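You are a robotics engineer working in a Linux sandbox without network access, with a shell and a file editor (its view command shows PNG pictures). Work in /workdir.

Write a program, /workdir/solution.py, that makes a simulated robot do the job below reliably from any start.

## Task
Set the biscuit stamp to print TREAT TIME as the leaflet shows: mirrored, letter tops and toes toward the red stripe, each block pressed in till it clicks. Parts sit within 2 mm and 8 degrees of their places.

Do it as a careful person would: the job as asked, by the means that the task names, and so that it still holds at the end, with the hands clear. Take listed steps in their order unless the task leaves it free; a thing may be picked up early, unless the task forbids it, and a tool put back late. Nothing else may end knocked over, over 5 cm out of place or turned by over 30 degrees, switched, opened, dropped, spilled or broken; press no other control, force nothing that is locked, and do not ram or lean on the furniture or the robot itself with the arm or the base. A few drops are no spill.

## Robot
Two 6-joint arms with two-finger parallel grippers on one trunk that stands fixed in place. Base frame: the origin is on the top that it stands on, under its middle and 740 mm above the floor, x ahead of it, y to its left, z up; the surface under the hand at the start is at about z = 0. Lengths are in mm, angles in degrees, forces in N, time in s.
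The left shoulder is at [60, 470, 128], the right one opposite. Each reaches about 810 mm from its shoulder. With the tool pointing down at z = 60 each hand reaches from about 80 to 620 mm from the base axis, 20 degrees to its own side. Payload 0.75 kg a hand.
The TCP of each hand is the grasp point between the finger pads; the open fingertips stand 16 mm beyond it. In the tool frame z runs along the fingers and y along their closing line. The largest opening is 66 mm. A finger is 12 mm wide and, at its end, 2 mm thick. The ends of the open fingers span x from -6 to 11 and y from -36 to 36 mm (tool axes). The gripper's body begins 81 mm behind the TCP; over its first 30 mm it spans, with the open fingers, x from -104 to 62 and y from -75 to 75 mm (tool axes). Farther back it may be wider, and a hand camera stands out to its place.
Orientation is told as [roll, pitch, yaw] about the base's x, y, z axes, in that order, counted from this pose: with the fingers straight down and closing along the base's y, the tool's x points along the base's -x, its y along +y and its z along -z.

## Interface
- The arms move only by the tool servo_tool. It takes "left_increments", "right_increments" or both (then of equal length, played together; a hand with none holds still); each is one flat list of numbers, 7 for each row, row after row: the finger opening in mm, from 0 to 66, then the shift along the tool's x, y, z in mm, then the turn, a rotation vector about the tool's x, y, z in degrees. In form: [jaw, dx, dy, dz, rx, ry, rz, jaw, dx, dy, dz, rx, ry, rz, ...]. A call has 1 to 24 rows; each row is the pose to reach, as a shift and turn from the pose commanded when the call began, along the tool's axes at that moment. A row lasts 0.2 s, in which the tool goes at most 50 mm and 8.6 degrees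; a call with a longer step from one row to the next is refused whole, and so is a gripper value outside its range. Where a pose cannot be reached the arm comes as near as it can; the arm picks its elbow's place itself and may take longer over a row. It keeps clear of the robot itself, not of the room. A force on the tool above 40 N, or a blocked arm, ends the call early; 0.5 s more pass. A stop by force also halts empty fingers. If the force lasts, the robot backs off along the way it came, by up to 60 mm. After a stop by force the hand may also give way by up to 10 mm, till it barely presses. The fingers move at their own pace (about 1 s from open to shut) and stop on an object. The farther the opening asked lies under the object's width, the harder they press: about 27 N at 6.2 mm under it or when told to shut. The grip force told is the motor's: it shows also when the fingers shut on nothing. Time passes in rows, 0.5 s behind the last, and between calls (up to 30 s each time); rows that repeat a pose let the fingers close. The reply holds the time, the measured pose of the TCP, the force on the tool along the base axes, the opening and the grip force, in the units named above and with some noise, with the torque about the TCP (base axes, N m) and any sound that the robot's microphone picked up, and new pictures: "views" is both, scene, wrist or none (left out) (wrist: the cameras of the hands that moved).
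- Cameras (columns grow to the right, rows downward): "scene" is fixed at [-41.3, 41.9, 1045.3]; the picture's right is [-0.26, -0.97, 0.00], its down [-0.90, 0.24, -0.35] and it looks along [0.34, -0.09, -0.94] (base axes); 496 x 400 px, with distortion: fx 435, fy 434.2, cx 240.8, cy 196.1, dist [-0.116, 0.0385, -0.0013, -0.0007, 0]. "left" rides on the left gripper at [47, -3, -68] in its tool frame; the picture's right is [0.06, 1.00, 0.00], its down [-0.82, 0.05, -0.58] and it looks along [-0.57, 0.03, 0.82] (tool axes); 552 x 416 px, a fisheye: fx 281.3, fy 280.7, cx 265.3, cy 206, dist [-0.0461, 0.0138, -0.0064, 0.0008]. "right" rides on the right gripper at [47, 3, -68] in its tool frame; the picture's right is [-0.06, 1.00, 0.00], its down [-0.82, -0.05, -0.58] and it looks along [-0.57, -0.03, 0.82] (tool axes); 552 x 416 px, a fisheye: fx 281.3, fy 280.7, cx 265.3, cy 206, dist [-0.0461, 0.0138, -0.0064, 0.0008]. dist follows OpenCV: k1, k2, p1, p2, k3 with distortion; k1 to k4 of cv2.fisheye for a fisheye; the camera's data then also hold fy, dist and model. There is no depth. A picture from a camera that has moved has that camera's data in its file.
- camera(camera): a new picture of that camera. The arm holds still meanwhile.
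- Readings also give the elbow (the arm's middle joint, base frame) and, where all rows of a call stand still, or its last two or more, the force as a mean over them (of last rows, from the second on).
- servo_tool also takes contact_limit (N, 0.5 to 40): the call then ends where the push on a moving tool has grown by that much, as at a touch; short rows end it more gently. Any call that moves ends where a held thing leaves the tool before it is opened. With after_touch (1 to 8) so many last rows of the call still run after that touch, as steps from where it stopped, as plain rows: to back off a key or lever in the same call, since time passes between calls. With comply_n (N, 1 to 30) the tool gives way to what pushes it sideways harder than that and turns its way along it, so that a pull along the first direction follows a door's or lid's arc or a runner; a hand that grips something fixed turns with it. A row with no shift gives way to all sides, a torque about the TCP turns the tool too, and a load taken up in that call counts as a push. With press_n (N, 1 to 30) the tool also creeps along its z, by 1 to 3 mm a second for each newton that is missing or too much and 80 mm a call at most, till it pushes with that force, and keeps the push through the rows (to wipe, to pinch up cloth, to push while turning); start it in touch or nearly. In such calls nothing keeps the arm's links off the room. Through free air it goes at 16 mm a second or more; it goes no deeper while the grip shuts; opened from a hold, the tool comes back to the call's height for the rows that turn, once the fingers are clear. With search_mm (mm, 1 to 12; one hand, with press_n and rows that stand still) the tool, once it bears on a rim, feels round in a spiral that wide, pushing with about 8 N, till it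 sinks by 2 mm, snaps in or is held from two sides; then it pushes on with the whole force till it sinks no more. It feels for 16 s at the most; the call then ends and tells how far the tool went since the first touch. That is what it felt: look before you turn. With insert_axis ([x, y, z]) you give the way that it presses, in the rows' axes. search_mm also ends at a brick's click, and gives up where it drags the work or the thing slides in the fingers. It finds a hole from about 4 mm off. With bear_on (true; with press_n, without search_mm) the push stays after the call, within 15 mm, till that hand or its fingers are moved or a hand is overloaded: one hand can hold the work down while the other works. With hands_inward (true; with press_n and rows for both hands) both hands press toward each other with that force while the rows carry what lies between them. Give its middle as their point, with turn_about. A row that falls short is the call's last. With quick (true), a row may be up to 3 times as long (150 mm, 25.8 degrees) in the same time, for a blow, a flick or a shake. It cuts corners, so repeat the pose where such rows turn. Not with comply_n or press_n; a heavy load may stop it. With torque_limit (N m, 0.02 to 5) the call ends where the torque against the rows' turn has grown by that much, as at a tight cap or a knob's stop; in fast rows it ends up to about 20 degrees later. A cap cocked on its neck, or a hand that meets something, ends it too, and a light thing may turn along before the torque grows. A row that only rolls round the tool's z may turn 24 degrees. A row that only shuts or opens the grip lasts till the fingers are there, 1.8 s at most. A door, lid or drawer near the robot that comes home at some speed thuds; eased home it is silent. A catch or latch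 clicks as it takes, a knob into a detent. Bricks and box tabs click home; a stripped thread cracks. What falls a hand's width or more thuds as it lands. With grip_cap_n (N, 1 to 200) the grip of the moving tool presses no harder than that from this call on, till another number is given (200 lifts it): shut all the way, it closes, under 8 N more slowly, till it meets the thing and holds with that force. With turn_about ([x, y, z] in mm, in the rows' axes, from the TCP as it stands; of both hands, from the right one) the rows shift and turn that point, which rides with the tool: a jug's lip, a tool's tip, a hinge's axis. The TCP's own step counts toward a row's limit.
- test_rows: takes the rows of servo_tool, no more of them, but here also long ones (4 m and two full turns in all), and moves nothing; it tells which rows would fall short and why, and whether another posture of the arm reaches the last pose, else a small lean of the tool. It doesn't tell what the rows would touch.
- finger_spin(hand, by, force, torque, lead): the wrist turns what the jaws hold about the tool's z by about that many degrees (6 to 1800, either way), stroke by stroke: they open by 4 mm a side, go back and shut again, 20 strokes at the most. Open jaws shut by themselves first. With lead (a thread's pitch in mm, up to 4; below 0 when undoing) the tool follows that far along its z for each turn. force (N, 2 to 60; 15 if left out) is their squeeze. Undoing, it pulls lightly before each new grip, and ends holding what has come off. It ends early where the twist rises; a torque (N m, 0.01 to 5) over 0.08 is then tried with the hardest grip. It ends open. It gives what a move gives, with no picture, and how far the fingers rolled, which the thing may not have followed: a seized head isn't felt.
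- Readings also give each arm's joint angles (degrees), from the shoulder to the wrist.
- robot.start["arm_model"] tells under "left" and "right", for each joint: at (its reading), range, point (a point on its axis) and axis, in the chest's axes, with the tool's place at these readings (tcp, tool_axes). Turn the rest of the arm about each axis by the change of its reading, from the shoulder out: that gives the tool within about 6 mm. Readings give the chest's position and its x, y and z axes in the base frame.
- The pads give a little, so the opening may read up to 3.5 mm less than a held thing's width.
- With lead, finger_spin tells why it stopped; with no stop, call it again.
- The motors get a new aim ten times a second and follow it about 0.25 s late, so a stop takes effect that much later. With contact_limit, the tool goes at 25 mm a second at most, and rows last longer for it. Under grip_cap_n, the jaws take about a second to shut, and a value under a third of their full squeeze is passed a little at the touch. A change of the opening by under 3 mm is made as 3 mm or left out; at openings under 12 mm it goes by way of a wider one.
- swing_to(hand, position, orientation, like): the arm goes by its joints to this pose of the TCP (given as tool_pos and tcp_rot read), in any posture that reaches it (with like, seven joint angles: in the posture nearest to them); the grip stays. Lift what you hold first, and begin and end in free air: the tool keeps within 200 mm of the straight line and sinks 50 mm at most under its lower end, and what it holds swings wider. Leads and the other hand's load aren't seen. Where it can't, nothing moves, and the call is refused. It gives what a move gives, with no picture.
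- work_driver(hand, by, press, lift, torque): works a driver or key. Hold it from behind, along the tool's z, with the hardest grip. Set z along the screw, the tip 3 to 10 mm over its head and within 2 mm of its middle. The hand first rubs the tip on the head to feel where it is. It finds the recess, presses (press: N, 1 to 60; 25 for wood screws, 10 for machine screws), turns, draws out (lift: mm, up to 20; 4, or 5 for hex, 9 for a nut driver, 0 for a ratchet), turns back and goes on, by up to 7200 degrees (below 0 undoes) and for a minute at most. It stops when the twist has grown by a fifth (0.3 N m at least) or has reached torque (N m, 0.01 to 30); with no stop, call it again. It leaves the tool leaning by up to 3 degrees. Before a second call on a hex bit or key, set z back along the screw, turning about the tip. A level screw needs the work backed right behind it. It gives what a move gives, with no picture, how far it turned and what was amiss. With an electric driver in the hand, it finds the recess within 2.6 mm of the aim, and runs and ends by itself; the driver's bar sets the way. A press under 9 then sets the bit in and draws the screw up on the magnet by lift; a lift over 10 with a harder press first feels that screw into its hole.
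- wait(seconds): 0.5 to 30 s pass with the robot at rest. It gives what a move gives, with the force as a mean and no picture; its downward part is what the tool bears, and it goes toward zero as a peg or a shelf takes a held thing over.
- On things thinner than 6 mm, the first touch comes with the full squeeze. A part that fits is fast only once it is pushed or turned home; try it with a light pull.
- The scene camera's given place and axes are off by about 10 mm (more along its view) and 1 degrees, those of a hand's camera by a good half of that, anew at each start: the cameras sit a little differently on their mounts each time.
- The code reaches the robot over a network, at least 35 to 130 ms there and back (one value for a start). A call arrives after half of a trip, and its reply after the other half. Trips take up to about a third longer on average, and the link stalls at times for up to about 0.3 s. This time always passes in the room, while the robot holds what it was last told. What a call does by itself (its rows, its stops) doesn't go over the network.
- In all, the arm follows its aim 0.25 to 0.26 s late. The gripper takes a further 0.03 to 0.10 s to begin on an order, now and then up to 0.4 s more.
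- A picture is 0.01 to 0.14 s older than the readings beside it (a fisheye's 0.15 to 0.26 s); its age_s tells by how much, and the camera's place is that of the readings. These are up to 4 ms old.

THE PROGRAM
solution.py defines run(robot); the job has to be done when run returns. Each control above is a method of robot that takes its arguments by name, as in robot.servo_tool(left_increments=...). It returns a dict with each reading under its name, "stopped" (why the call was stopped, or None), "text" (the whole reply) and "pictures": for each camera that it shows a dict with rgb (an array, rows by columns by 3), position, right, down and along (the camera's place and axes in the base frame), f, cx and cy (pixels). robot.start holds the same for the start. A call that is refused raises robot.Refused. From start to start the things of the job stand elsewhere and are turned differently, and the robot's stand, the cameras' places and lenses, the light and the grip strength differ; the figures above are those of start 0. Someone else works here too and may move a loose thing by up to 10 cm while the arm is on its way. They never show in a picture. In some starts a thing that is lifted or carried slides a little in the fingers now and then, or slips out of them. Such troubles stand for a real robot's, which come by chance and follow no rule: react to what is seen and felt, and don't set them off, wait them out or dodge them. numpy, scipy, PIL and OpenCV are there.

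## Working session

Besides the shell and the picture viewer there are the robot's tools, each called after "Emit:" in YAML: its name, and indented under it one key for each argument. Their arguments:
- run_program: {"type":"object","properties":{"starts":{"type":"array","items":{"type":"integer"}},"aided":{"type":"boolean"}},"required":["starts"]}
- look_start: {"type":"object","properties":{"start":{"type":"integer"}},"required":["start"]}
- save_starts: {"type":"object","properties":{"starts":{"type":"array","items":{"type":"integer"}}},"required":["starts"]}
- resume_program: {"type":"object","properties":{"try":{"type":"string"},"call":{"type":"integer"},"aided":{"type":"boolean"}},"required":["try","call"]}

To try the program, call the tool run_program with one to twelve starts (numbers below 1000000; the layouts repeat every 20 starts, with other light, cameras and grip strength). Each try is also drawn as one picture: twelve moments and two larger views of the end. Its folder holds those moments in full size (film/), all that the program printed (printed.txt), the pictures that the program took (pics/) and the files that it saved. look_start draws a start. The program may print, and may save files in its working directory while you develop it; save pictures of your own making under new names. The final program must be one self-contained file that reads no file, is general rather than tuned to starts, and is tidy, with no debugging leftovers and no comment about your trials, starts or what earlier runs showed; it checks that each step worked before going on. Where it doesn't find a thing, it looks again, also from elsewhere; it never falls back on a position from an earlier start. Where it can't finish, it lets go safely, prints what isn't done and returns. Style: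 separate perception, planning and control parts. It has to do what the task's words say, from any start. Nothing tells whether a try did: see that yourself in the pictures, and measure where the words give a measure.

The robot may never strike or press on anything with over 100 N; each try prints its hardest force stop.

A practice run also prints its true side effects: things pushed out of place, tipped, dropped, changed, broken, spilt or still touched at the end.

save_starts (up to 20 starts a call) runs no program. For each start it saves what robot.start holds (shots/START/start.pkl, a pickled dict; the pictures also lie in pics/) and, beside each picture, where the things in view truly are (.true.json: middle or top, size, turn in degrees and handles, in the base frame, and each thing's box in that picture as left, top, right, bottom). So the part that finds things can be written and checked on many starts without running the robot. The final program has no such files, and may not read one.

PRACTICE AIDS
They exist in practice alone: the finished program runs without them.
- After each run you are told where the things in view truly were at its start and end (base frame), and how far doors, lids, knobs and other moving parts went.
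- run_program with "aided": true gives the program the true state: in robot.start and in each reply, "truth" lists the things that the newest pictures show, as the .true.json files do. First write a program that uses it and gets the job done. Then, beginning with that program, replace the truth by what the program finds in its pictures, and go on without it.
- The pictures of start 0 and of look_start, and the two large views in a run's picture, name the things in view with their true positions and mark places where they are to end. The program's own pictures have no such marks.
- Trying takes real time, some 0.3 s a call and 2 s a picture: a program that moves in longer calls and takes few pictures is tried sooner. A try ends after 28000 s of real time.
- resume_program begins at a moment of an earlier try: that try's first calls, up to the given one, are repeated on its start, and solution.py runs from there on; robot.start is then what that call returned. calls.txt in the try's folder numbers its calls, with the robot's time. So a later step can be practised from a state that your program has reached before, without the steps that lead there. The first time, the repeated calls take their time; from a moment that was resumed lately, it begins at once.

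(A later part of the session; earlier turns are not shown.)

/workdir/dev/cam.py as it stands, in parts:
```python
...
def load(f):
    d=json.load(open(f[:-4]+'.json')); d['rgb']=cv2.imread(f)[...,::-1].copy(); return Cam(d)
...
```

View /workdir/v/a.png

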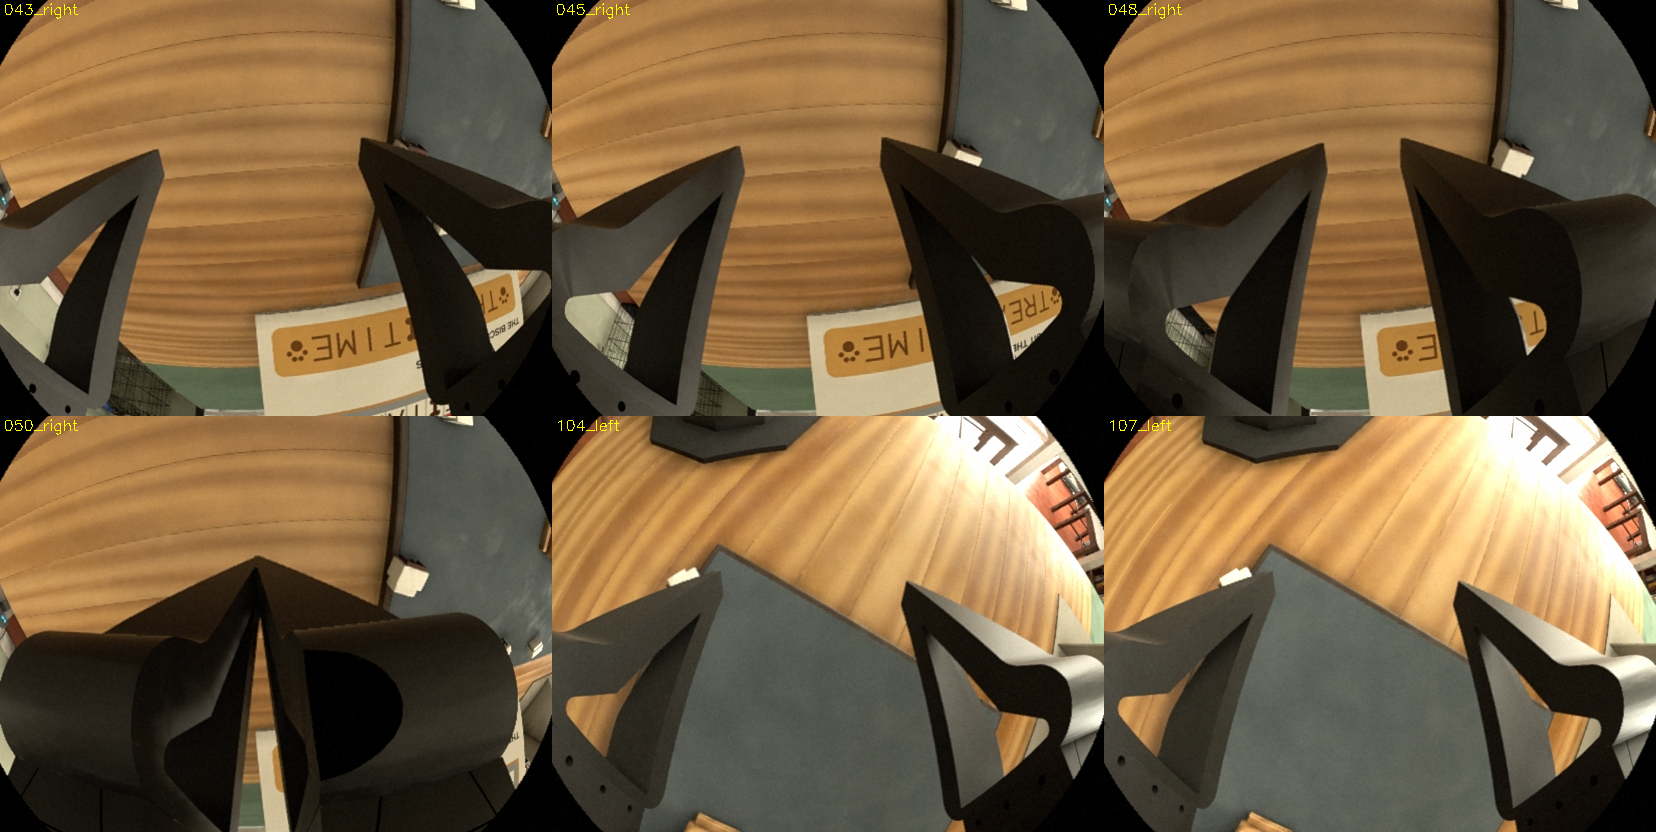

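```bash
cd /workdir; mkdir -p src; cat > src/a_head.py <<'E'
"""Set the biscuit stamp to print TREAT TIME.

Parts of this file: geometry and part models, perception, arm calibration,
planning, control, and the job itself (run).  Lengths are in mm, angles in degrees.
"""
import itertools
import re

import cv2
import numpy as np
from scipy.optimize import least_squares

# =============================================================================
# Geometry
# =============================================================================

X, Y, Z = np.eye(3)
FINGERS_DOWN = np.diag([-1.0, 1.0, -1.0])


def turn(vector):
    """Rotation matrix of a rotation vector."""
    return cv2.Rodrigues(np.radians(np.asarray(vector, float)))[0]


def turn_vector(matrix):
    """Rotation vector of a rotation matrix."""
    skew = np.array([matrix[2, 1] - matrix[1, 2], matrix[0, 2] - matrix[2, 0], matrix[1, 0] - matrix[0, 1]]) / 2
    sine, cosine = np.linalg.norm(skew), (np.trace(matrix) - 1) / 2
    if cosine < -0.9:
        return np.degrees(cv2.Rodrigues(np.ascontiguousarray(matrix))[0].ravel())
    return np.degrees(skew * (np.arctan2(sine, cosine) / sine if sine > 1e-12 else 1.0))


def pose(position=(0, 0, 0), rotation=None):
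    result = np.eye(4)
    result[:3, 3] = position
    if rotation is not None:
        result[:3, :3] = rotation
    return result


def twist(six):
    """Pose from a shift and a rotation vector."""
    return pose(six[:3], turn(six[3:]))


def untwist(frame):
    return np.r_[frame[:3, 3], turn_vector(frame[:3, :3])]


def inverse(frame):
    return pose(-frame[:3, :3].T @ frame[:3, 3], frame[:3, :3].T)


def carry(frame, points):
    return np.asarray(points, float) @ frame[:3, :3].T + frame[:3, 3]


def shifted(frame, shift):
    return pose(frame[:3, 3] + shift, frame[:3, :3])


def unit(vectors):
    return vectors / (np.linalg.norm(vectors, axis=-1, keepdims=True) + 1e-12)


def nearest_rotation(matrix):
    u, _, v = np.linalg.svd(matrix)
    return u @ v


def heading(vector):
    return np.degrees(np.arctan2(vector[1], vector[0]))


def wrap(angle):
    return (angle + 180) % 360 - 180


def distance(a, b):
    return float(np.linalg.norm(a[:3, 3] - b[:3, 3]))


def angle_between(a, b):
    return float(np.linalg.norm(turn_vector(a[:3, :3].T @ b[:3, :3])))


def box_corners(low, high):
    return np.array(list(itertools.product(*zip(low, high))), float)


def tool_pose(position, yaw, lean=0.0):
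    """Fingers down, turned by yaw; a positive lean lifts the side of the hand camera."""
    return pose(position, turn(yaw * Z) @ FINGERS_DOWN @ turn(lean * Y))


E
cat > src/c_picture.py <<'E'
# =============================================================================
# Perception
# =============================================================================

class Picture:
    """One picture with its lens.  `frame` is the best known pose of the camera in the base frame."""

    def __init__(self, data):
        self.rgb = np.ascontiguousarray(np.asarray(data["rgb"])[..., :3], dtype=np.float32)
        self.smooth = cv2.GaussianBlur(self.rgb, (0, 0), 0.7)
        self.size = np.array(self.rgb.shape[1::-1])
        self.focal = np.array([data["f"], data.get("fy", data["f"])], float)
        self.centre = np.array([data["cx"], data["cy"]], float)
        self.fisheye = data.get("model") == "fisheye"
        self.dist = np.asarray(data.get("dist", np.zeros(5)), float)
        axes = np.array([data["right"], data["down"], data["along"]], float).T
        self.told = pose(data["position"], nearest_rotation(axes))
        self.frame = self.told
        self.hidden = np.zeros(self.rgb.shape[:2], np.uint8)
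        if self.fisheye:
            self.hidden[:] = 1
            cv2.circle(self.hidden, tuple(int(c) for c in self.size // 2), int(0.5 * self.size[0]), 0, -1)

    def project(self, points):
        """Pixels of points given in the camera's frame."""
        k, flat, depth = self.dist, points[..., :2], points[..., 2:]
        if self.fisheye:
            radius = np.linalg.norm(flat, axis=-1, keepdims=True) + 1e-9
            theta = np.arctan2(radius, depth)
            t2 = np.minimum(theta * theta, 2.0)
            return flat * (theta * (1 + t2 * (k[0] + t2 * (k[1] + t2 * (k[2] + t2 * k[3])))) / radius) \
                * self.focal + self.centre
        flat = flat / np.maximum(depth, 1e-3)
        a, b = flat[..., 0], flat[..., 1]
        r2 = a * a + b * b
        gain = 1 + r2 * (k[0] + r2 * (k[1] + r2 * k[4]))
        bent = np.stack([a * gain + 2 * k[2] * a * b + k[3] * (r2 + 2 * a * a),
                         b * gain + k[2] * (r2 + 2 * b * b) + 2 * k[3] * a * b], -1)
        return bent * self.focal + self.centre

    def pixels(self, points):
        """Pixels of points given in the base frame."""
        return self.project(carry(inverse(self.frame), points))

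    def rays(self, pixels):
        """Directions, in the camera's frame, of pixels."""
        pixels = np.asarray(pixels, float).reshape(-1, 1, 2)
        lens = np.array([[self.focal[0], 0, self.centre[0]], [0, self.focal[1], self.centre[1]], [0, 0, 1]])
        undo = cv2.fisheye.undistortPoints if self.fisheye else cv2.undistortPoints
        flat = undo(pixels, lens, self.dist).reshape(-1, 2)
        return unit(np.c_[flat, np.ones(len(flat))])

    def on_level(self, pixels, height):
        """Where the rays of pixels meet a level plane."""
        rays, eye = self.rays(pixels) @ self.frame[:3, :3].T, self.frame[:3, 3]
        return eye + rays * ((height - eye[2]) / np.minimum(rays[:, 2:], -1e-3))

    def sample(self, pixels, image=None):
        image = self.smooth if image is None else image
        pixels = np.asarray(pixels, np.float32)
        return cv2.remap(image, pixels[..., 0], pixels[..., 1], cv2.INTER_LINEAR, borderMode=cv2.BORDER_REPLICATE)

    def shows(self, pixels, hidden=None, rim=3):
        hidden = self.hidden if hidden is None else hidden
        inside = ((pixels >= rim) & (pixels < self.size - 1 - rim)).all(-1)
        index = np.clip(np.rint(pixels), 0, self.size - 1).astype(int)
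        return inside & (hidden[index[..., 1], index[..., 0]] == 0)

    def cover(self, mask, points, margin=0):
        """Mark the outline of a convex body (points in the camera's frame) in a mask."""
        if (points[:, 2] > -0.5 * np.linalg.norm(points, axis=1)).all():
            hull = cv2.convexHull(np.rint(self.project(points)).astype(np.int32))
            cv2.fillConvexPoly(mask, hull, 1)
            if margin:
                cv2.polylines(mask, [hull], True, 1, 2 * margin + 1)

    def flatten(self, plane, xs, ys):
        """The picture as it lies on the xy plane of a frame (given in the camera's frame), and what shows."""
        grid = np.stack([*np.meshgrid(xs, ys), np.zeros((len(ys), len(xs)))], -1)
        pixels = self.project(carry(plane, grid))
        return self.sample(pixels), self.shows(pixels)


class Edges:
    """Points on the edges of a model, each with the edge's direction and the side that faces outward."""

    def __init__(self, lines, spacing):
        points, along, outward, line_of = [], [], [], []
        for number, (start, end, out) in enumerate(lines):
            start, end = np.asarray(start, float), np.asarray(end, float)
            count = max(2, round(np.linalg.norm(end - start) / spacing))
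            for share in (np.arange(count) + 0.5) / count:
                points.append(start + share * (end - start))
                along.append(unit(end - start))
                outward.append(out)
                line_of.append(number)
        self.points, self.along = np.array(points), np.array(along)
        self.outward, self.line = np.array(outward, float), np.array(line_of)

    def in_picture(self, picture, frame, chosen=slice(None)):
        """Pixels of the points and the edges' outward normals in the picture."""
        points = self.points[chosen]
        pixels = picture.project(carry(frame, points))
        along = unit(picture.project(carry(frame, points + 0.1 * self.along[chosen])) - pixels)
        normals = along[:, ::-1] * [-1, 1]
        out = picture.project(carry(frame, points + 0.1 * self.outward[chosen])) - pixels
        return pixels, normals * np.where((normals * out).sum(1) < 0, -1, 1)[:, None]


def find_steps(picture, pixels, normals, reach, strength):
    """Along each normal, the offset and size of the best step; strength() rates colour gradients."""
    offsets = np.arange(-np.ceil(2 * reach) - 2, np.ceil(2 * reach) + 3) / 2
    colours = picture.sample(pixels[:, None] + offsets[None, :, None] * normals[:, None])
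    size = strength(colours[:, 2:] - colours[:, :-2], colours[:, 1:-1])
    inner = size[:, 1:-1]
    peaks = np.where((inner >= size[:, :-2]) & (inner >= size[:, 2:]), inner, 0)
    best = (np.sqrt(np.maximum(peaks, 0)) / (1 + 0.7 * (offsets[2:-2] / reach) ** 2)).argmax(1)
    rows = np.arange(len(best))
    before, top, after = size[rows, best], size[rows, best + 1], size[rows, best + 2]
    refined = np.clip(0.25 * (before - after) / np.minimum(before - 2 * top + after, -1e-6), -0.25, 0.25)
    return offsets[best + 2] + refined, peaks[rows, best]


class Fit:
    """A model's pose in the camera's frame and how well the picture bears it out."""

    def __init__(self, frame, support=0.0, count=0, information=None):
        self.frame, self.support, self.count, self.information = frame, support, count, information


def fit_edges(picture, edges, frame, visible, strength, floor, reaches, prior, spread):
    """Move a model until its edges lie on the picture's.

    visible(frame) picks the edge points that show; the pose is held toward `prior`
    with `spread` (mm and degrees about the model's own axes).
    """
    stiffness = np.diag(1 / np.asarray(spread, float) ** 2)
    nudges = [twist(1e-2 * step) for step in np.eye(6)]
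    for reach in reaches:
        chosen = np.flatnonzero(visible(frame))
        if len(chosen) < 12:
            return Fit(frame)
        points = edges.points[chosen]
        pixels, normals = edges.in_picture(picture, frame, chosen)
        offset, size = find_steps(picture, pixels, normals, reach, strength)
        found = size > floor
        slope = np.stack([((picture.project(carry(frame @ nudge, points)) - pixels) * normals).sum(1) / 1e-2
                          for nudge in nudges], 1)
        drift, step = untwist(inverse(prior) @ frame), np.zeros(6)
        for scale in (0.7 * reach, 0.4 * reach, max(0.25 * reach, 0.4)):
            weight = found / (1 + ((offset - slope @ step) / scale) ** 2) ** 2 / max(0.5, 0.3 * reach) ** 2
            information = (slope.T * weight) @ slope
            step = np.linalg.solve(information + stiffness, (slope.T * weight) @ offset - stiffness @ drift)
        frame = frame @ twist(step)
    good = found & (np.abs(offset - slope @ step) < 0.8)
    return Fit(frame, good.mean(), int(good.sum()), information)


E
cat > src/b_models.py <<'E'
# =============================================================================
# The parts
# =============================================================================

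# Bar frame: x along the row of pockets, y toward the red stripe, z up, origin on the middle of its top.
PITCH, POCKET, POCKET_DEPTH = 18.0, (14.75, 20.8), 8.0
BAR_HALF, STRIPE_FROM, BAR_TOP, BOARD_TOP = (113.0, 19.0), 13.4, 43.0, 12.0
BOARD_IN_BAR = ((-320.0, -108.0), (320.0, 212.0))
# The leaflet's row as seen from above, left to right with the stripe on top.
ROW = ("paw", "E", "M", "I", "T", "bone", "T", "A", "E", "R", "T", "paw")

# Block frame: as the bar's when the block is set; origin in the middle of its head.
HEAD = (np.array([-8.5, -12.0, -7.0]), np.array([8.5, 12.0, 7.0]))
FOOT = (np.array([-7.0, -10.0, -15.0]), np.array([7.0, 10.0, -7.0]))
GLYPH_TOP = 10.0


def pocket_x(index):
    return (index - (len(ROW) - 1) / 2) * PITCH


def seat(index):
    """Pose, in the bar's frame, of a block that is set."""
    return pose([pocket_x(index), 0, -HEAD[0][2]])


E
cat > src/d_bar.py <<'E'
# ---- the bar ----------------------------------------------------------------

def bar_edges():
    lines = []
    (w, h), (half_x, half_y) = np.array(POCKET) / 2, BAR_HALF
    for index in range(len(ROW)):
        x = pocket_x(index)
        for side in (-1, 1):
            lines.append(([x + side * w, -h + 1.5, 0], [x + side * w, h - 1.5, 0], -side * X))
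            lines.append(([x - w + 1.5, side * h, 0], [x + w - 1.5, side * h, 0], -side * Y))
    lines.append(([-half_x + 2, -half_y, 0], [half_x - 2, -half_y, 0], -Y))
    lines.append(([-half_x + 2, STRIPE_FROM, 0], [half_x - 2, STRIPE_FROM, 0], Y))
    for side in (-1, 1):
        for _ in range(2):
            lines.append(([side * half_x, -half_y + 1, 0], [side * half_x, STRIPE_FROM - 1, 0], side * X))
    return Edges(lines, 3.0)


BAR_EDGES = bar_edges()


def blue_falls(gradient, colour):
    """The grey frame is bluer than the wood, the stripe and the board around it."""
    return -gradient[..., 2] / (colour[..., 2] + 25)


def redness(rgb):
    return (rgb[..., 0] - 1.6 * rgb[..., 1] + 0.6 * rgb[..., 2]) / (rgb.sum(-1) / 3 + 20)


def bar_pattern(xs, ys):
    """How blue and how red the bar's top is, seen straight from above."""
    x, y = np.meshgrid(xs, ys)
    top = (np.abs(x) < BAR_HALF[0]) & (np.abs(y) < BAR_HALF[1])
    pockets = (np.abs(x % PITCH - PITCH / 2) < POCKET[0] / 2) & (np.abs(y) < POCKET[1] / 2) & (np.abs(x) < 6 * PITCH)
    stripe = top & (y > STRIPE_FROM)
    return np.stack([top & ~pockets & ~stripe, stripe], -1).astype(np.float32)


def bar_places(picture, guess, span, yaws, count):
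    """Likely poses of the bar (camera frame) on the level of `guess`, within `span` of it."""
    cell = 1.5
    half = np.array([84, 18])
    pattern = cv2.GaussianBlur(bar_pattern(*(np.arange(-n, n + 1) * cell for n in half)), (0, 0), 1.2)
    pattern -= pattern.mean((0, 1))
    room = np.ceil(np.array(span) / cell).astype(int)
    places = []
    for yaw in yaws:
        plane = guess @ pose(rotation=turn(yaw * Z))
        flat, shown = picture.flatten(plane, *(np.arange(-n, n + 1) * cell for n in half + room))
        blue = flat[..., 2] / (cv2.blur(flat[..., 2], (31, 31)) + 10)
        cues = np.stack([np.clip(blue - 1, -0.6, 0.8), np.clip(redness(flat) - 0.25, 0, 0.6) * 2], -1)
        match = cv2.matchTemplate((cues * shown[..., None]).astype(np.float32), pattern, cv2.TM_CCORR)
        peaks = np.argwhere((match == cv2.dilate(match, np.ones((5, 5), np.uint8))) & (match > 0.7 * match.max()))
        places += [(match[r, c], plane @ pose([(c - room[0]) * cell, (r - room[1]) * cell, 0])) for r, c in peaks]
    places.sort(key=lambda place: -place[0])
    return [frame for _, frame in places[:count]]


def fit_bar(picture, guess, filled=(), held=None, rough=False):
    """Pose of the bar in the camera's frame, from a guess; set blocks and a held one hide parts of it."""
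    hidden = picture.hidden.copy()
    if held is not None:
        cover_block(picture, hidden, held, 4)

    def refine(start, reaches, spread):
        mask = hidden.copy()
        for index in filled:
            picture.cover(mask, carry(start @ seat(index), box_corners(HEAD[0], HEAD[1])), 2)
            picture.cover(mask, carry(start @ seat(index), GLYPH_BOX), 2)

        def visible(frame):
            points = carry(frame, BAR_EDGES.points)
            steep = np.abs(unit(points) @ frame[:3, 2]) > 0.3
            return steep & picture.shows(picture.project(points), mask)

        scale = picture.focal[0] / np.linalg.norm(carry(start, BAR_EDGES.points), axis=1).min()
        reaches = [max(1.5, scale * mm) for mm in reaches]
        return fit_edges(picture, BAR_EDGES, start, visible, blue_falls, 0.035, reaches, start, spread)

    if rough:
        fits = [refine(start, (5, 5, 4, 3, 2, 1.5, 1, 0.5), (20, 20, 20, 4, 4, 4))
                for start in bar_places(picture, guess, (45, 45), np.arange(-9, 10, 3), 5)]
        if not fits:
            return Fit(guess)
        guess = max(fits, key=lambda fit: fit.count).frame
    fit = refine(guess, (3, 2, 1.2, 0.7), (6, 6, 6, 2, 2, 2))
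    return refine(fit.frame, (0.7, 0.5), (6, 6, 6, 2, 2, 2))


E
cat > dev/common.py <<'E'
import sys,glob,pickle,json,time
for f in sorted(glob.glob('/workdir/src/*.py')):
    exec(compile(open(f).read(),f,'exec'))
np.set_printoptions(precision=2,suppress=True,linewidth=170)
def loadpic(f):
    d=json.load(open(f[:-4]+'.json')); d['rgb']=cv2.imread(f)[...,::-1].copy(); return Picture(d)
def bgr(p): return np.ascontiguousarray(np.clip(p.rgb[...,::-1],0,255).astype(np.uint8))
def grid(ims,cols):
    ims=list(ims)
    while len(ims)%cols: ims.append(ims[0]*0)
    return np.vstack([np.hstack(ims[i:i+cols]) for i in range(0,len(ims),cols)])
def dots(im,px,s=1,col=(0,255,0),off=(0,0)):
    for u in px:
        if abs(u).max()<5000: cv2.circle(im,tuple(np.rint(((u-off+.5)*s-.5)*8).astype(int)),6,col,-1,cv2.LINE_AA,3)
E
cat > dev/t5.py <<'E'
exec(open('/workdir/dev/common.py').read())
GLYPH_BOX=box_corners([-7,-10,7],[7,10,10])
out={}
for s in (0,1):
    log=pickle.load(open(f'runs/005_start{s}/log.pkl','rb'));last={}
    c=[[283,-20],[233,-70]][s];Tb=pose([*c,43],turn(-90*Z));ims=[]
    for t,o in log:
        last.update(o)
        if t=='pic ' and 'scene' not in o['pictures']:
            h=list(o['pictures'])[0];p=Picture(o['pictures'][h]);t0=time.time()
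            f=fit_bar(p,inverse(p.told)@Tb,rough=True);Tt=Tb@inverse(f.frame)
            print(s,h,round(f.support,2),f.count,Tt[:3,3]-p.told[:3,3],turn_vector(Tt[:3,:3]@p.told[:3,:3].T),round(time.time()-t0,2), sorted(k for k in o if k!='pictures')[:3] if 0 else '')
            if f.count>100: out.setdefault((s,h),[]).append((f.frame,f.information,p.told,{k:v for k,v in last.items() if k not in('pictures','truth')},Tb))
pickle.dump(out,open('dev/cal.pkl','wb'))
print(o.keys())
E
python3 dev/t5.py | awk 'NR<=32 || NR>46'
```

```text
0 right 0.82 349 [11.06  4.68 -0.72] [ 2.53  2.93 -0.05] 0.11 
0 right 0.6 256 [ 7.67  7.47 -1.67] [ 2.96  3.94 -0.2 ] 0.1 
0 right 0.63 251 [-10.97 -10.33  -6.62] [ 3.45 -1.69 -0.05] 0.1 
0 right 0.66 283 [-4.99  9.34 -4.99] [ 2.56  1.24 -0.67] 0.11 
0 right 0.65 215 [-7.86 -9.95 -5.64] [ 3.29 -0.18 -0.16] 0.1 
0 right 0.64 272 [-3.01 12.16 -2.82] [ 2.63 -1.05 -0.93] 0.11 
0 right 0.77 312 [ 8.2   0.38 -0.19] [ 2.65  2.3  -0.09] 0.1 
0 right 0.74 176 [ 0.81 -0.48 -2.59] [ 1.31  1.27 -0.44] 0.09 
0 right 0.73 230 [ -6.62   1.3  -13.27] [3.79 0.55 0.03] 0.1 
0 right 0.54 229 [1.04 5.43 1.14] [ 2.    1.7  -0.03] 0.1 
0 right 0.64 274 [-4.06  3.05 -6.03] [ 2.79 -1.72 -1.14] 0.11 
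0 right 0.52 221 [ 1.33 -3.83 -7.25] [ 3.01  0.1  -0.2 ] 0.1 
0 right 0.55 235 [-20.57   5.37  -1.09] [ 2.25 -2.96  0.  ] 0.1 
0 right 0.47 120 [-8.82 30.77 -3.23] [ 1.8  -5.49 -1.13] 0.09 
0 right 0.65 264 [ -5.25 -10.1   -6.07] [ 3.27  1.04 -0.18] 0.11 
0 left 0.79 339 [13.72  6.22  5.39] [0.4  4.81 1.25] 0.1 
0 left 0.53 226 [10.26  7.06  4.53] [0.09 4.13 1.53] 0.11 
0 left 0.71 291 [3.82 6.53 2.72] [0.08 1.2  1.66] 0.11 
0 left 0.67 288 [  0.97 -11.63   1.37] [-0.22 -0.01  1.91] 0.11 
0 left 0.66 224 [4.58 6.85 2.19] [0.2  1.42 1.51] 0.11 
0 left 0.7 299 [ 6.88  4.58 -0.41] [0.03 3.49 1.65] 0.12 
0 left 0.74 243 [13.55  4.95  4.88] [0.42 4.94 1.3 ] 0.11 
0 left 0.73 165 [ 7.61 -1.24  0.21] [2.24 2.91 1.85] 0.09 
0 left 0.63 207 [ -4.2  -12.82   2.49] [-0.25 -2.19  1.73] 0.11 
0 left 0.66 274 [ 6.42  6.34 -0.12] [0.22 1.87 1.64] 0.12 
0 left 0.76 326 [-1.01  6.47  6.43] [ 0.37 -0.2   0.76] 0.12 
0 left 0.66 283 [  3.89  -0.45 -13.81] [-1.39  1.85  1.06] 0.11 
0 left 0.42 181 [ 4.12  4.53 -0.84] [0.08 1.95 1.97] 0.12 
0 left 0.61 165 [  4.23 -15.36   6.96] [0.92 3.07 1.14] 0.1 
0 left 0.73 300 [2.98 6.79 1.82] [0.1  0.98 1.58] 0.12 
0 left 0.17 13 [ 34.15 -28.64  28.03] [1.54 0.31 0.67] 0.08 
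0 left 0.17 13 [ 37.4  -28.19  30.4 ] [ 1.75  0.54 -0.41] 0.07 
1 right 0.61 237 [ 1.85  7.64 -5.45] [ 0.49 -1.48  2.44] 0.11 
1 left 0.87 371 [1.53 3.02 0.46] [ 0.48  0.19 -1.37] 0.1 
1 left 0.65 278 [4.67 4.62 3.41] [ 0.46  0.16 -1.57] 0.1 
1 left 0.79 313 [2.68 2.29 1.25] [ 0.59 -2.75 -1.79] 0.1 
1 left 0.72 309 [3.45 1.74 1.36] [ 0.57 -3.01 -2.33] 0.11 
1 left 0.83 275 [0.24 3.32 1.86] [ 0.37 -3.39 -1.48] 0.1 
1 left 0.76 283 [ 7.74  3.61 -2.14] [-0.33 -0.48 -3.2 ] 0.1 
1 left 0.86 307 [ 1.73 -0.35  2.41] [ 0.61  0.65 -1.88] 0.1 
1 left 0.86 212 [-1.95 -8.01  0.66] [ 0.9  -0.31 -1.56] 0.09 
1 left 0.49 209 [2.01 1.8  2.59] [ 0.68  0.21 -1.03] 0.1 
1 left 0.68 289 [-5.16  2.16  1.41] [ 0.23 -1.46 -2.45] 0.1 
1 left 0.83 355 [-12.38   2.11  -1.57] [ 0.86 -3.83 -0.97] 0.1 
1 left 0.71 303 [  5.71   0.25 -12.73] [-0.03 -2.8  -2.01] 0.1 
1 left 0.46 199 [-0.65 -5.09  5.25] [ 0.71 -4.55 -1.47] 0.11 
1 left 0.61 146 [  2.03 -20.95  -1.01] [ 2.14 -4.43 -3.06] 0.08 
1 left 0.7 287 [2.42 2.58 1.19] [ 0.54 -2.6  -1.9 ] 0.11 
1 left 0.1 3 [ 57.93 -45.25  -0.63] [-0.06  0.6  -8.5 ] 0.05 
1 left 0.0 0 [ 60.77 -37.72   0.  ] [ 0.  0. -3.] 0.04 
dict_keys(['stopped', 'text', 'taken', 'truth', 'pictures'])
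```

```bash
cd /workdir; cat > dev/t6.py <<'E'
exec(open('/workdir/dev/common.py').read())
GLYPH_BOX=box_corners([-7,-10,7],[7,10,10])
fs=sorted(glob.glob('runs/005_start0/pics/*right.png'));Tb=pose([283,-20,43],turn(-90*Z));ims=[]
for k in(2,3,13,14):
    p=loadpic(fs[k]);f=fit_bar(p,inverse(p.told)@Tb,rough=True);print(f.support)
    im=cv2.resize(bgr(p),None,fx=2,fy=2,interpolation=cv2.INTER_CUBIC);dots(im,p.project(carry(f.frame,BAR_EDGES.points)),2);ims.append(im[:620,200:1000])
cv2.imwrite('v/a.png',grid(ims,2))
E
python3 dev/t6.py
```

```text
0.5981308411214953
0.6275
0.5490654205607477
0.47244094488188976
```

View /workdir/v/a.png

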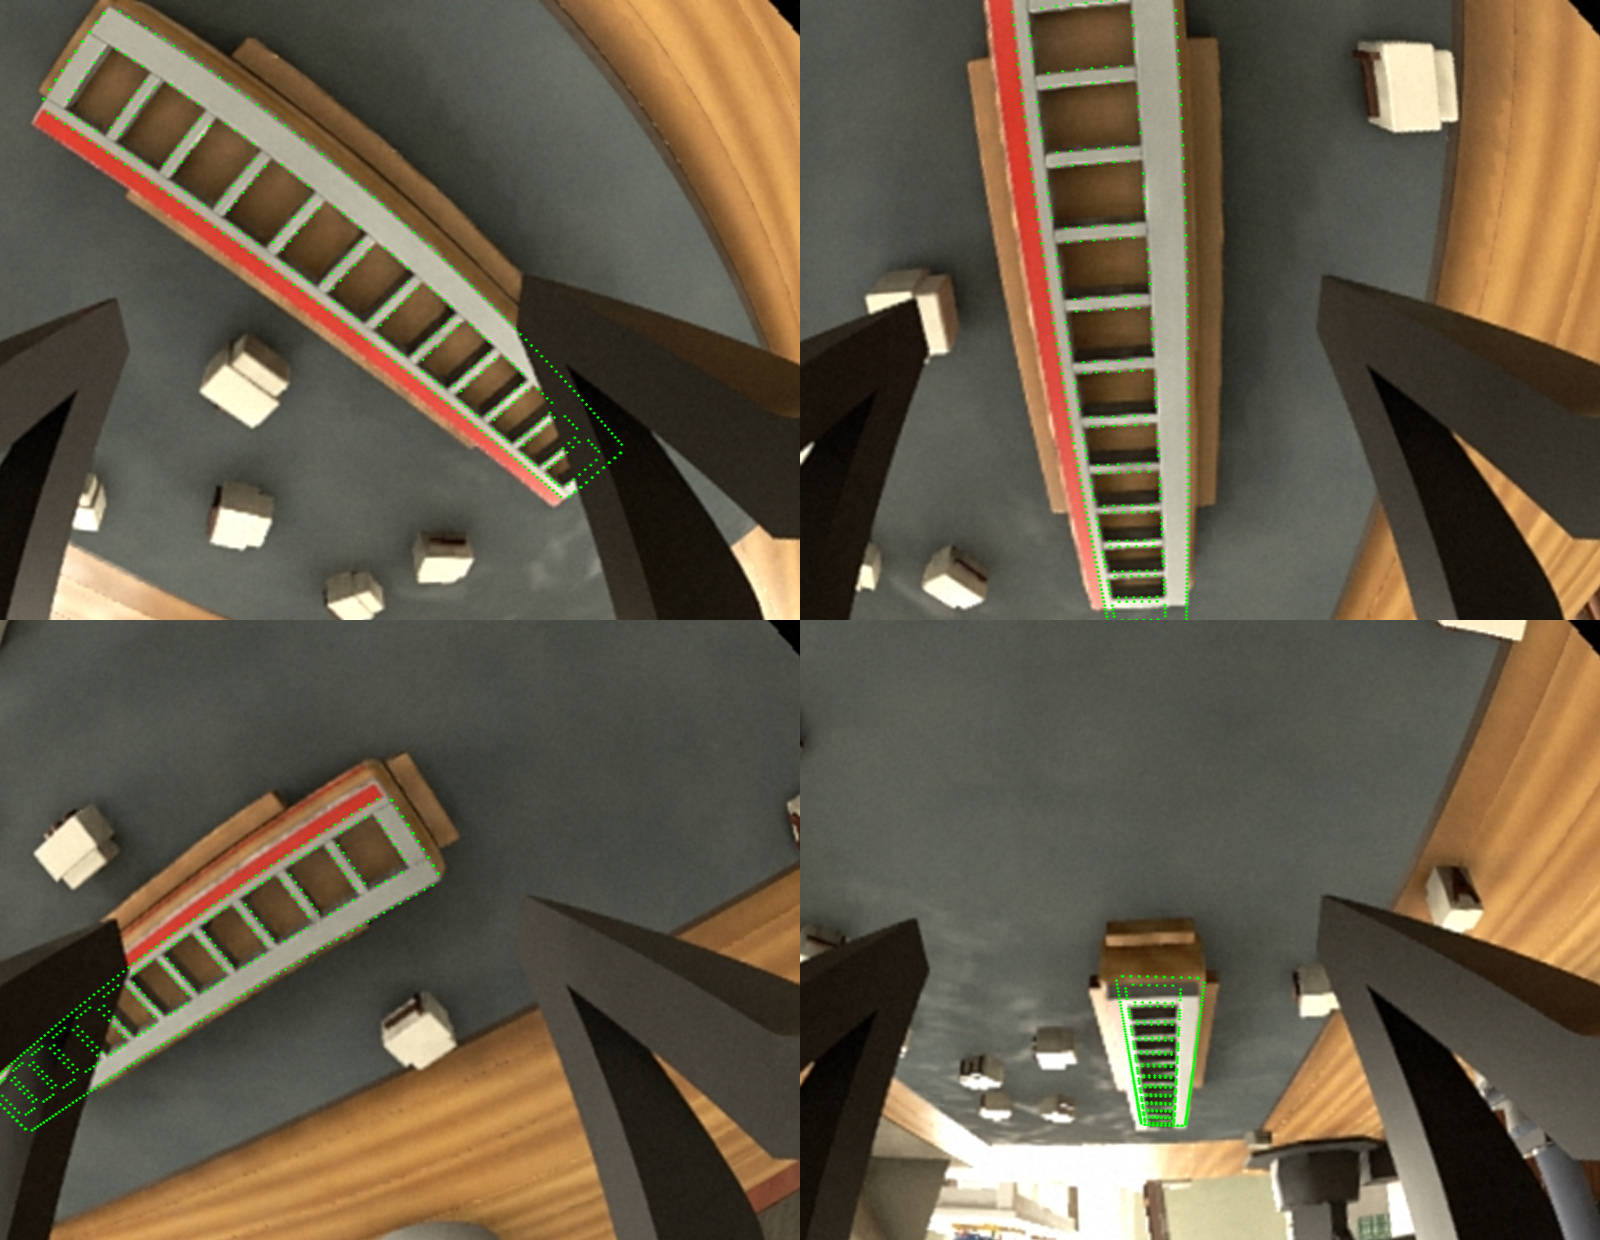

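```bash
cd /workdir; python3 - <<'E'
s=open('src/d_bar.py').read()
s=s.replace("return -gradient[..., 2] / (colour[..., 2] + 25)","return -gradient[..., 2] / (colour[..., 2].max(1, keepdims=True) + 25)")
s=s.replace("""        guess = max(fits, key=lambda fit: fit.count).frame
""","""        guess = max(fits, key=lambda fit: fit.count).frame
        fits = [refine(guess @ pose(step * PITCH * X), (2, 1.2, 0.7), (6, 6, 6, 2, 2, 2)) for step in (0, -1, 1)]
        guess = max(fits, key=lambda fit: 2 * fit.count - fit.count / max(fit.support, 0.01)).frame
""")
open('src/d_bar.py','w').write(s)
E
python3 dev/t5.py | awk 'NR<=30 || NR>46' | cut -c1-70
```

```text
0 right 1.0 428 [ 1.89  4.19 -1.89] [2.62 0.32 0.03] 0.13 
0 right 0.86 368 [ 1.17  8.56 -2.25] [ 2.61  1.41 -0.24] 0.13 
0 right 1.0 369 [-7.1   8.95 -4.28] [ 2.66  0.21 -0.22] 0.13 
0 right 0.97 416 [-6.18  9.14 -4.27] [ 2.53  0.55 -0.55] 0.13 
0 right 1.0 298 [-6.26  8.82 -4.16] [ 2.71  0.69 -0.16] 0.11 
0 right 0.86 367 [-3.44 10.11  2.38] [ 2.17 -0.15 -1.06] 0.13 
0 right 1.0 403 [ 1.61  0.9  -1.24] [ 2.47  0.24 -0.09] 0.12 
0 right 1.0 236 [ 0.11 -3.55 -0.45] [ 2.37  1.12 -0.13] 0.1 
0 right 1.0 310 [ -7.73   3.98 -10.87] [2.73 0.15 0.09] 0.1 
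0 right 0.67 287 [-0.33  4.76  0.05] [2.09 1.11 0.13] 0.11 
0 right 0.8 341 [-0.21  3.39 -5.77] [ 2.67 -0.46 -1.  ] 0.12 
0 right 0.6 255 [-11.02  43.61   6.87] [-0.64 -2.18 -1.08] 0.11 
0 right 0.68 290 [-11.06   4.36  -3.67] [ 2.48  0.27 -0.08] 0.13 
0 right 0.72 171 [-2.28  8.75  1.68] [ 1.27 -1.01 -1.5 ] 0.1 
0 right 1.0 376 [-6.63  8.95 -4.14] [ 2.6   0.45 -0.21] 0.11 
0 left 0.99 423 [4.51 4.92 4.62] [0.68 2.19 1.36] 0.11 
0 left 0.73 313 [3.07 6.16 4.39] [0.37 1.54 1.68] 0.11 
0 left 0.99 404 [5.85 6.31 4.44] [0.42 2.06 1.71] 0.11 
0 left 0.93 399 [4.74 6.07 3.5 ] [0.41 1.92 1.93] 0.12 
0 left 0.97 331 [5.78 6.59 3.51] [0.51 1.98 1.63] 0.11 
0 left 0.9 384 [5.19 6.61 3.43] [0.46 3.54 1.85] 0.12 
0 left 1.0 327 [4.79 4.43 3.91] [0.57 2.29 1.37] 0.11 
0 left 0.99 224 [6.39 1.47 2.64] [1.26 2.56 1.6 ] 0.09 
0 left 0.99 294 [4.6  4.12 5.88] [0.51 0.76 1.76] 0.11 
0 left 0.91 375 [2.71 5.25 2.41] [0.76 1.54 2.22] 0.12 
0 left 0.92 393 [4.32 5.96 6.83] [0.53 1.41 0.63] 0.11 
0 left 0.82 352 [ 5.66  4.51 -0.76] [-0.35  3.17  1.35] 0.13 
0 left 0.5 215 [ 9.68  4.57 -2.2 ] [0.15 3.7  1.82] 0.15 
0 left 0.68 195 [ 6.12 -9.97  9.83] [0.99 3.75 1.04] 0.11 
0 left 0.98 405 [5.48 6.59 3.51] [0.43 2.03 1.64] 0.13 
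1 right 0.98 381 [ 1.24  7.98 -4.33] [ 0.25 -1.75  2.23] 0.13 
1 left 1.0 428 [-8.11  3.2  -1.72] [ 0.48 -2.67 -1.35] 0.12 
1 left 0.8 341 [-1.31  4.6   2.32] [ 0.5  -2.21 -1.51] 0.13 
1 left 1.0 397 [3.41 2.24 1.95] [ 0.67 -2.43 -1.78] 0.13 
1 left 0.99 423 [4.16 1.91 2.66] [ 0.72 -2.64 -2.23] 0.12 
1 left 0.99 329 [1.42 3.15 2.58] [ 0.5  -2.84 -1.43] 0.11 
1 left 0.88 343 [ 3.23  3.34 -0.61] [ 0.61 -2.08 -2.7 ] 0.11 
1 left 1.0 359 [-6.49 -0.19 -0.13] [ 0.62 -1.91 -1.84] 0.12 
1 left 1.0 247 [-6.38 -7.29  0.91] [ 0.65 -1.82 -1.65] 0.11 
1 left 0.62 265 [-3.64  2.18  2.34] [ 0.61 -1.67 -1.  ] 0.13 
1 left 0.83 355 [-6.75  2.58 -0.2 ] [ 0.17 -2.22 -2.5 ] 0.13 
1 left 0.95 408 [-8.62  2.12 -1.31] [ 0.86 -2.6  -1.08] 0.13 
1 left 0.83 356 [ 5.87  3.59 -3.69] [ 0.7  -2.28 -1.91] 0.12 
1 left 0.48 207 [ 3.89 -6.27  5.18] [ 1.09 -3.2  -1.71] 0.12 
1 left 0.76 171 [  1.22 -16.24  -2.54] [ 1.34 -4.53 -2.83] 0.09 
1 left 1.0 407 [2.81 2.62 1.75] [ 0.57 -2.45 -1.8 ] 0.13 
1 left 0.0 0 [ 53.95 -27.2    0.64] [ 0.04 -0.07 -8.95] 0.05 
1 left 0.0 0 [ 60.77 -37.72   0.  ] [ 0.  0. -3.] 0.05 
dict_keys(['stopped', 'text', 'taken', 'truth', 'pictures'])
```

```bash
cd /workdir; cat > dev/t7.py <<'E'
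exec(open('/workdir/dev/common.py').read())
ims=[]
for n in('043','048'):
    p=loadpic(f'runs/005_start0/pics/{n}_right.png');im=bgr(p)
    im=(255*(im/255.)**.6).astype(np.uint8)
    im=cv2.resize(im[120:,:],None,fx=3,fy=3,interpolation=cv2.INTER_CUBIC)
    for x in range(0,552,50): cv2.line(im,(3*x+1,0),(3*x+1,12),(255,255,0));cv2.putText(im,str(x),(3*x+3,24),0,.5,(255,255,0))
    for y in range(150,416,50): cv2.line(im,(816,3*(y-120)+1),(836,3*(y-120)+1),(255,255,0));cv2.putText(im,str(y),(800,3*(y-120)-3),0,.5,(255,255,0))
    ims.append(im)
cv2.imwrite('v/a.png',np.vstack(ims))
E
python3 dev/t7.py
```

```text
(no output)
```

View /workdir/v/a.png

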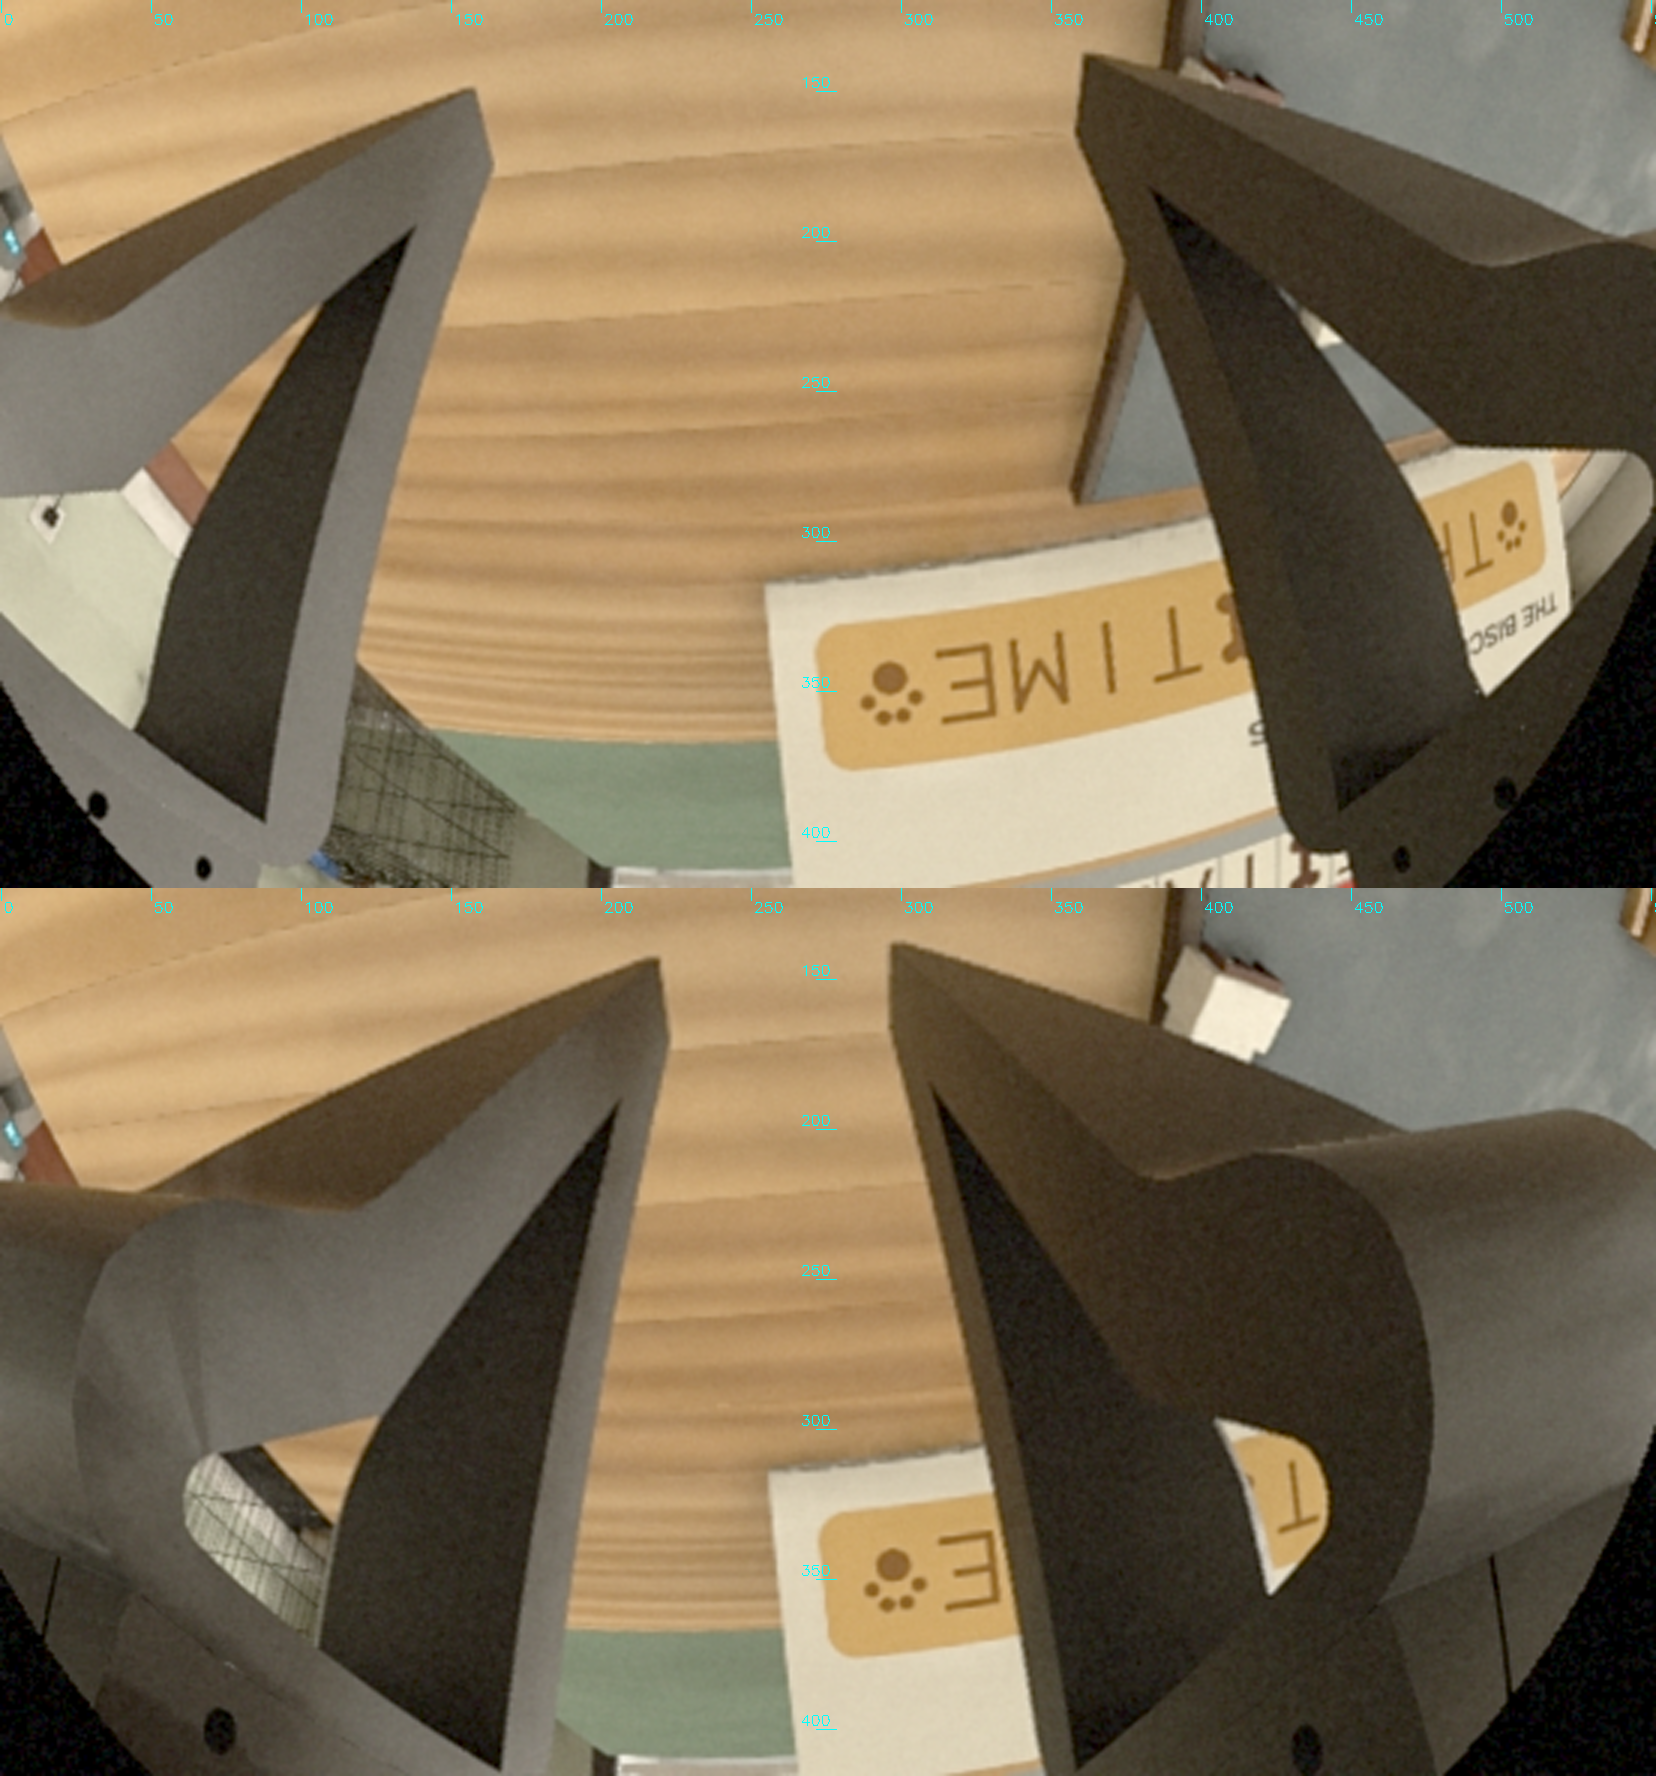

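```bash
cd /workdir; cat > dev/t8.py <<'E'
exec(open('/workdir/dev/common.py').read())
def toolT(o,h):
    r=o[h+'_tcp_rot'];return pose(o[h+'_tool_pos'],turn(r[2]*Z)@turn(r[1]*Y)@turn(r[0]*X)@FINGERS_DOWN)
V=[]
for s in(0,1):
    last={}
    for t,o in pickle.load(open(f'runs/005_start{s}/log.pkl','rb')):
        last.update(o)
        if t=='pic jaw':
            h=list(o['pictures'])[0];p=Picture(o['pictures'][h]);M=inverse(toolT(last,h))@p.told
            V.append((s,h,p,last[h+'_opening'],M))
            if last[h+'_opening']>60: print(s,h,M[:3,3],M[:3,:3].T.ravel().round(4).tolist())
p=V[0][2];M=V[0][4]
obs={'apex':[(66,-1,157.7,149),(66,1,361,138),(24,-1,219.3,142.7),(24,1,296.7,138.3)],
'c2':[(66,-1,164,174),(66,1,358.3,163.7),(24,-1,222.7,168.7),(24,1,296.7,166.3)],
'tri':[(66,-1,138.7,195),(66,1,383.7,182),(24,-1,207,189.3),(24,1,310.3,184.3)],
'trib':[(66,-1,88.3,394.3),(24,-1,166.7,414.3),(66,1,445.7,389.5),(24,1,358.7,414)]}
def f(v):
    C=pose(M[:3,3]+[0,v[0],0],turn(v[1:4])@M[:3,:3]);r=[]
    for k,(n,ob) in enumerate(obs.items()):
        P=v[4+3*k:7+3*k]
        for op,sg,a,b in ob: r+=list(p.project(carry(inverse(C),[P[0],sg*(P[1]+op/2),P[2]]))-[a,b])
    return np.r_[r,v[2]*10]
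r=least_squares(f,np.r_[np.zeros(4),6,0,16,-6,0,16,0,5,0,0,5,-50.]);print(r.x[:4],r.x[4:].reshape(-1,3),r.fun)
pickle.dump(V,open('dev/V.pkl','wb')) if 0 else 0
E
python3 dev/t8.py
```

```text
0 right [ 47.19   2.88 -68.17] [-0.0603, 0.9982, 0.0004, -0.8156, -0.049, -0.5765, -0.5755, -0.0351, 0.8171]
0 left [ 47.32  -2.78 -68.8 ] [0.0593, 0.9982, -0.001, -0.8162, 0.048, -0.5758, -0.5747, 0.035, 0.8176]
1 right [ 46.79   2.97 -68.07] [-0.0595, 0.9982, 0.0012, -0.816, -0.048, -0.576, -0.575, -0.0352, 0.8174]
1 left [ 47.41  -2.97 -68.79] [0.0588, 0.9983, 0.0008, -0.8161, 0.0485, -0.5758, -0.5749, 0.0332, 0.8176]
[ 1.27 -0.03  0.   -0.23] [[ 15.09   0.03  12.83]
 [  5.54   0.05  12.93]
 [  8.83   1.87  -4.81]
 [-11.01   7.39 -58.45]] [ 0.19 -0.03  0.24 -0.26 -0.02  0.1  -0.08  0.16  0.07 -0.11  0.23  0.21  0.34  0.65  0.12 -0.77 -0.35 -0.83 -0.6   0.19 -0.51  0.39 -0.21  0.27  0.12 -0.14  0.21  0.1
  0.32  0.31  0.06 -0.27  0.  ]
```

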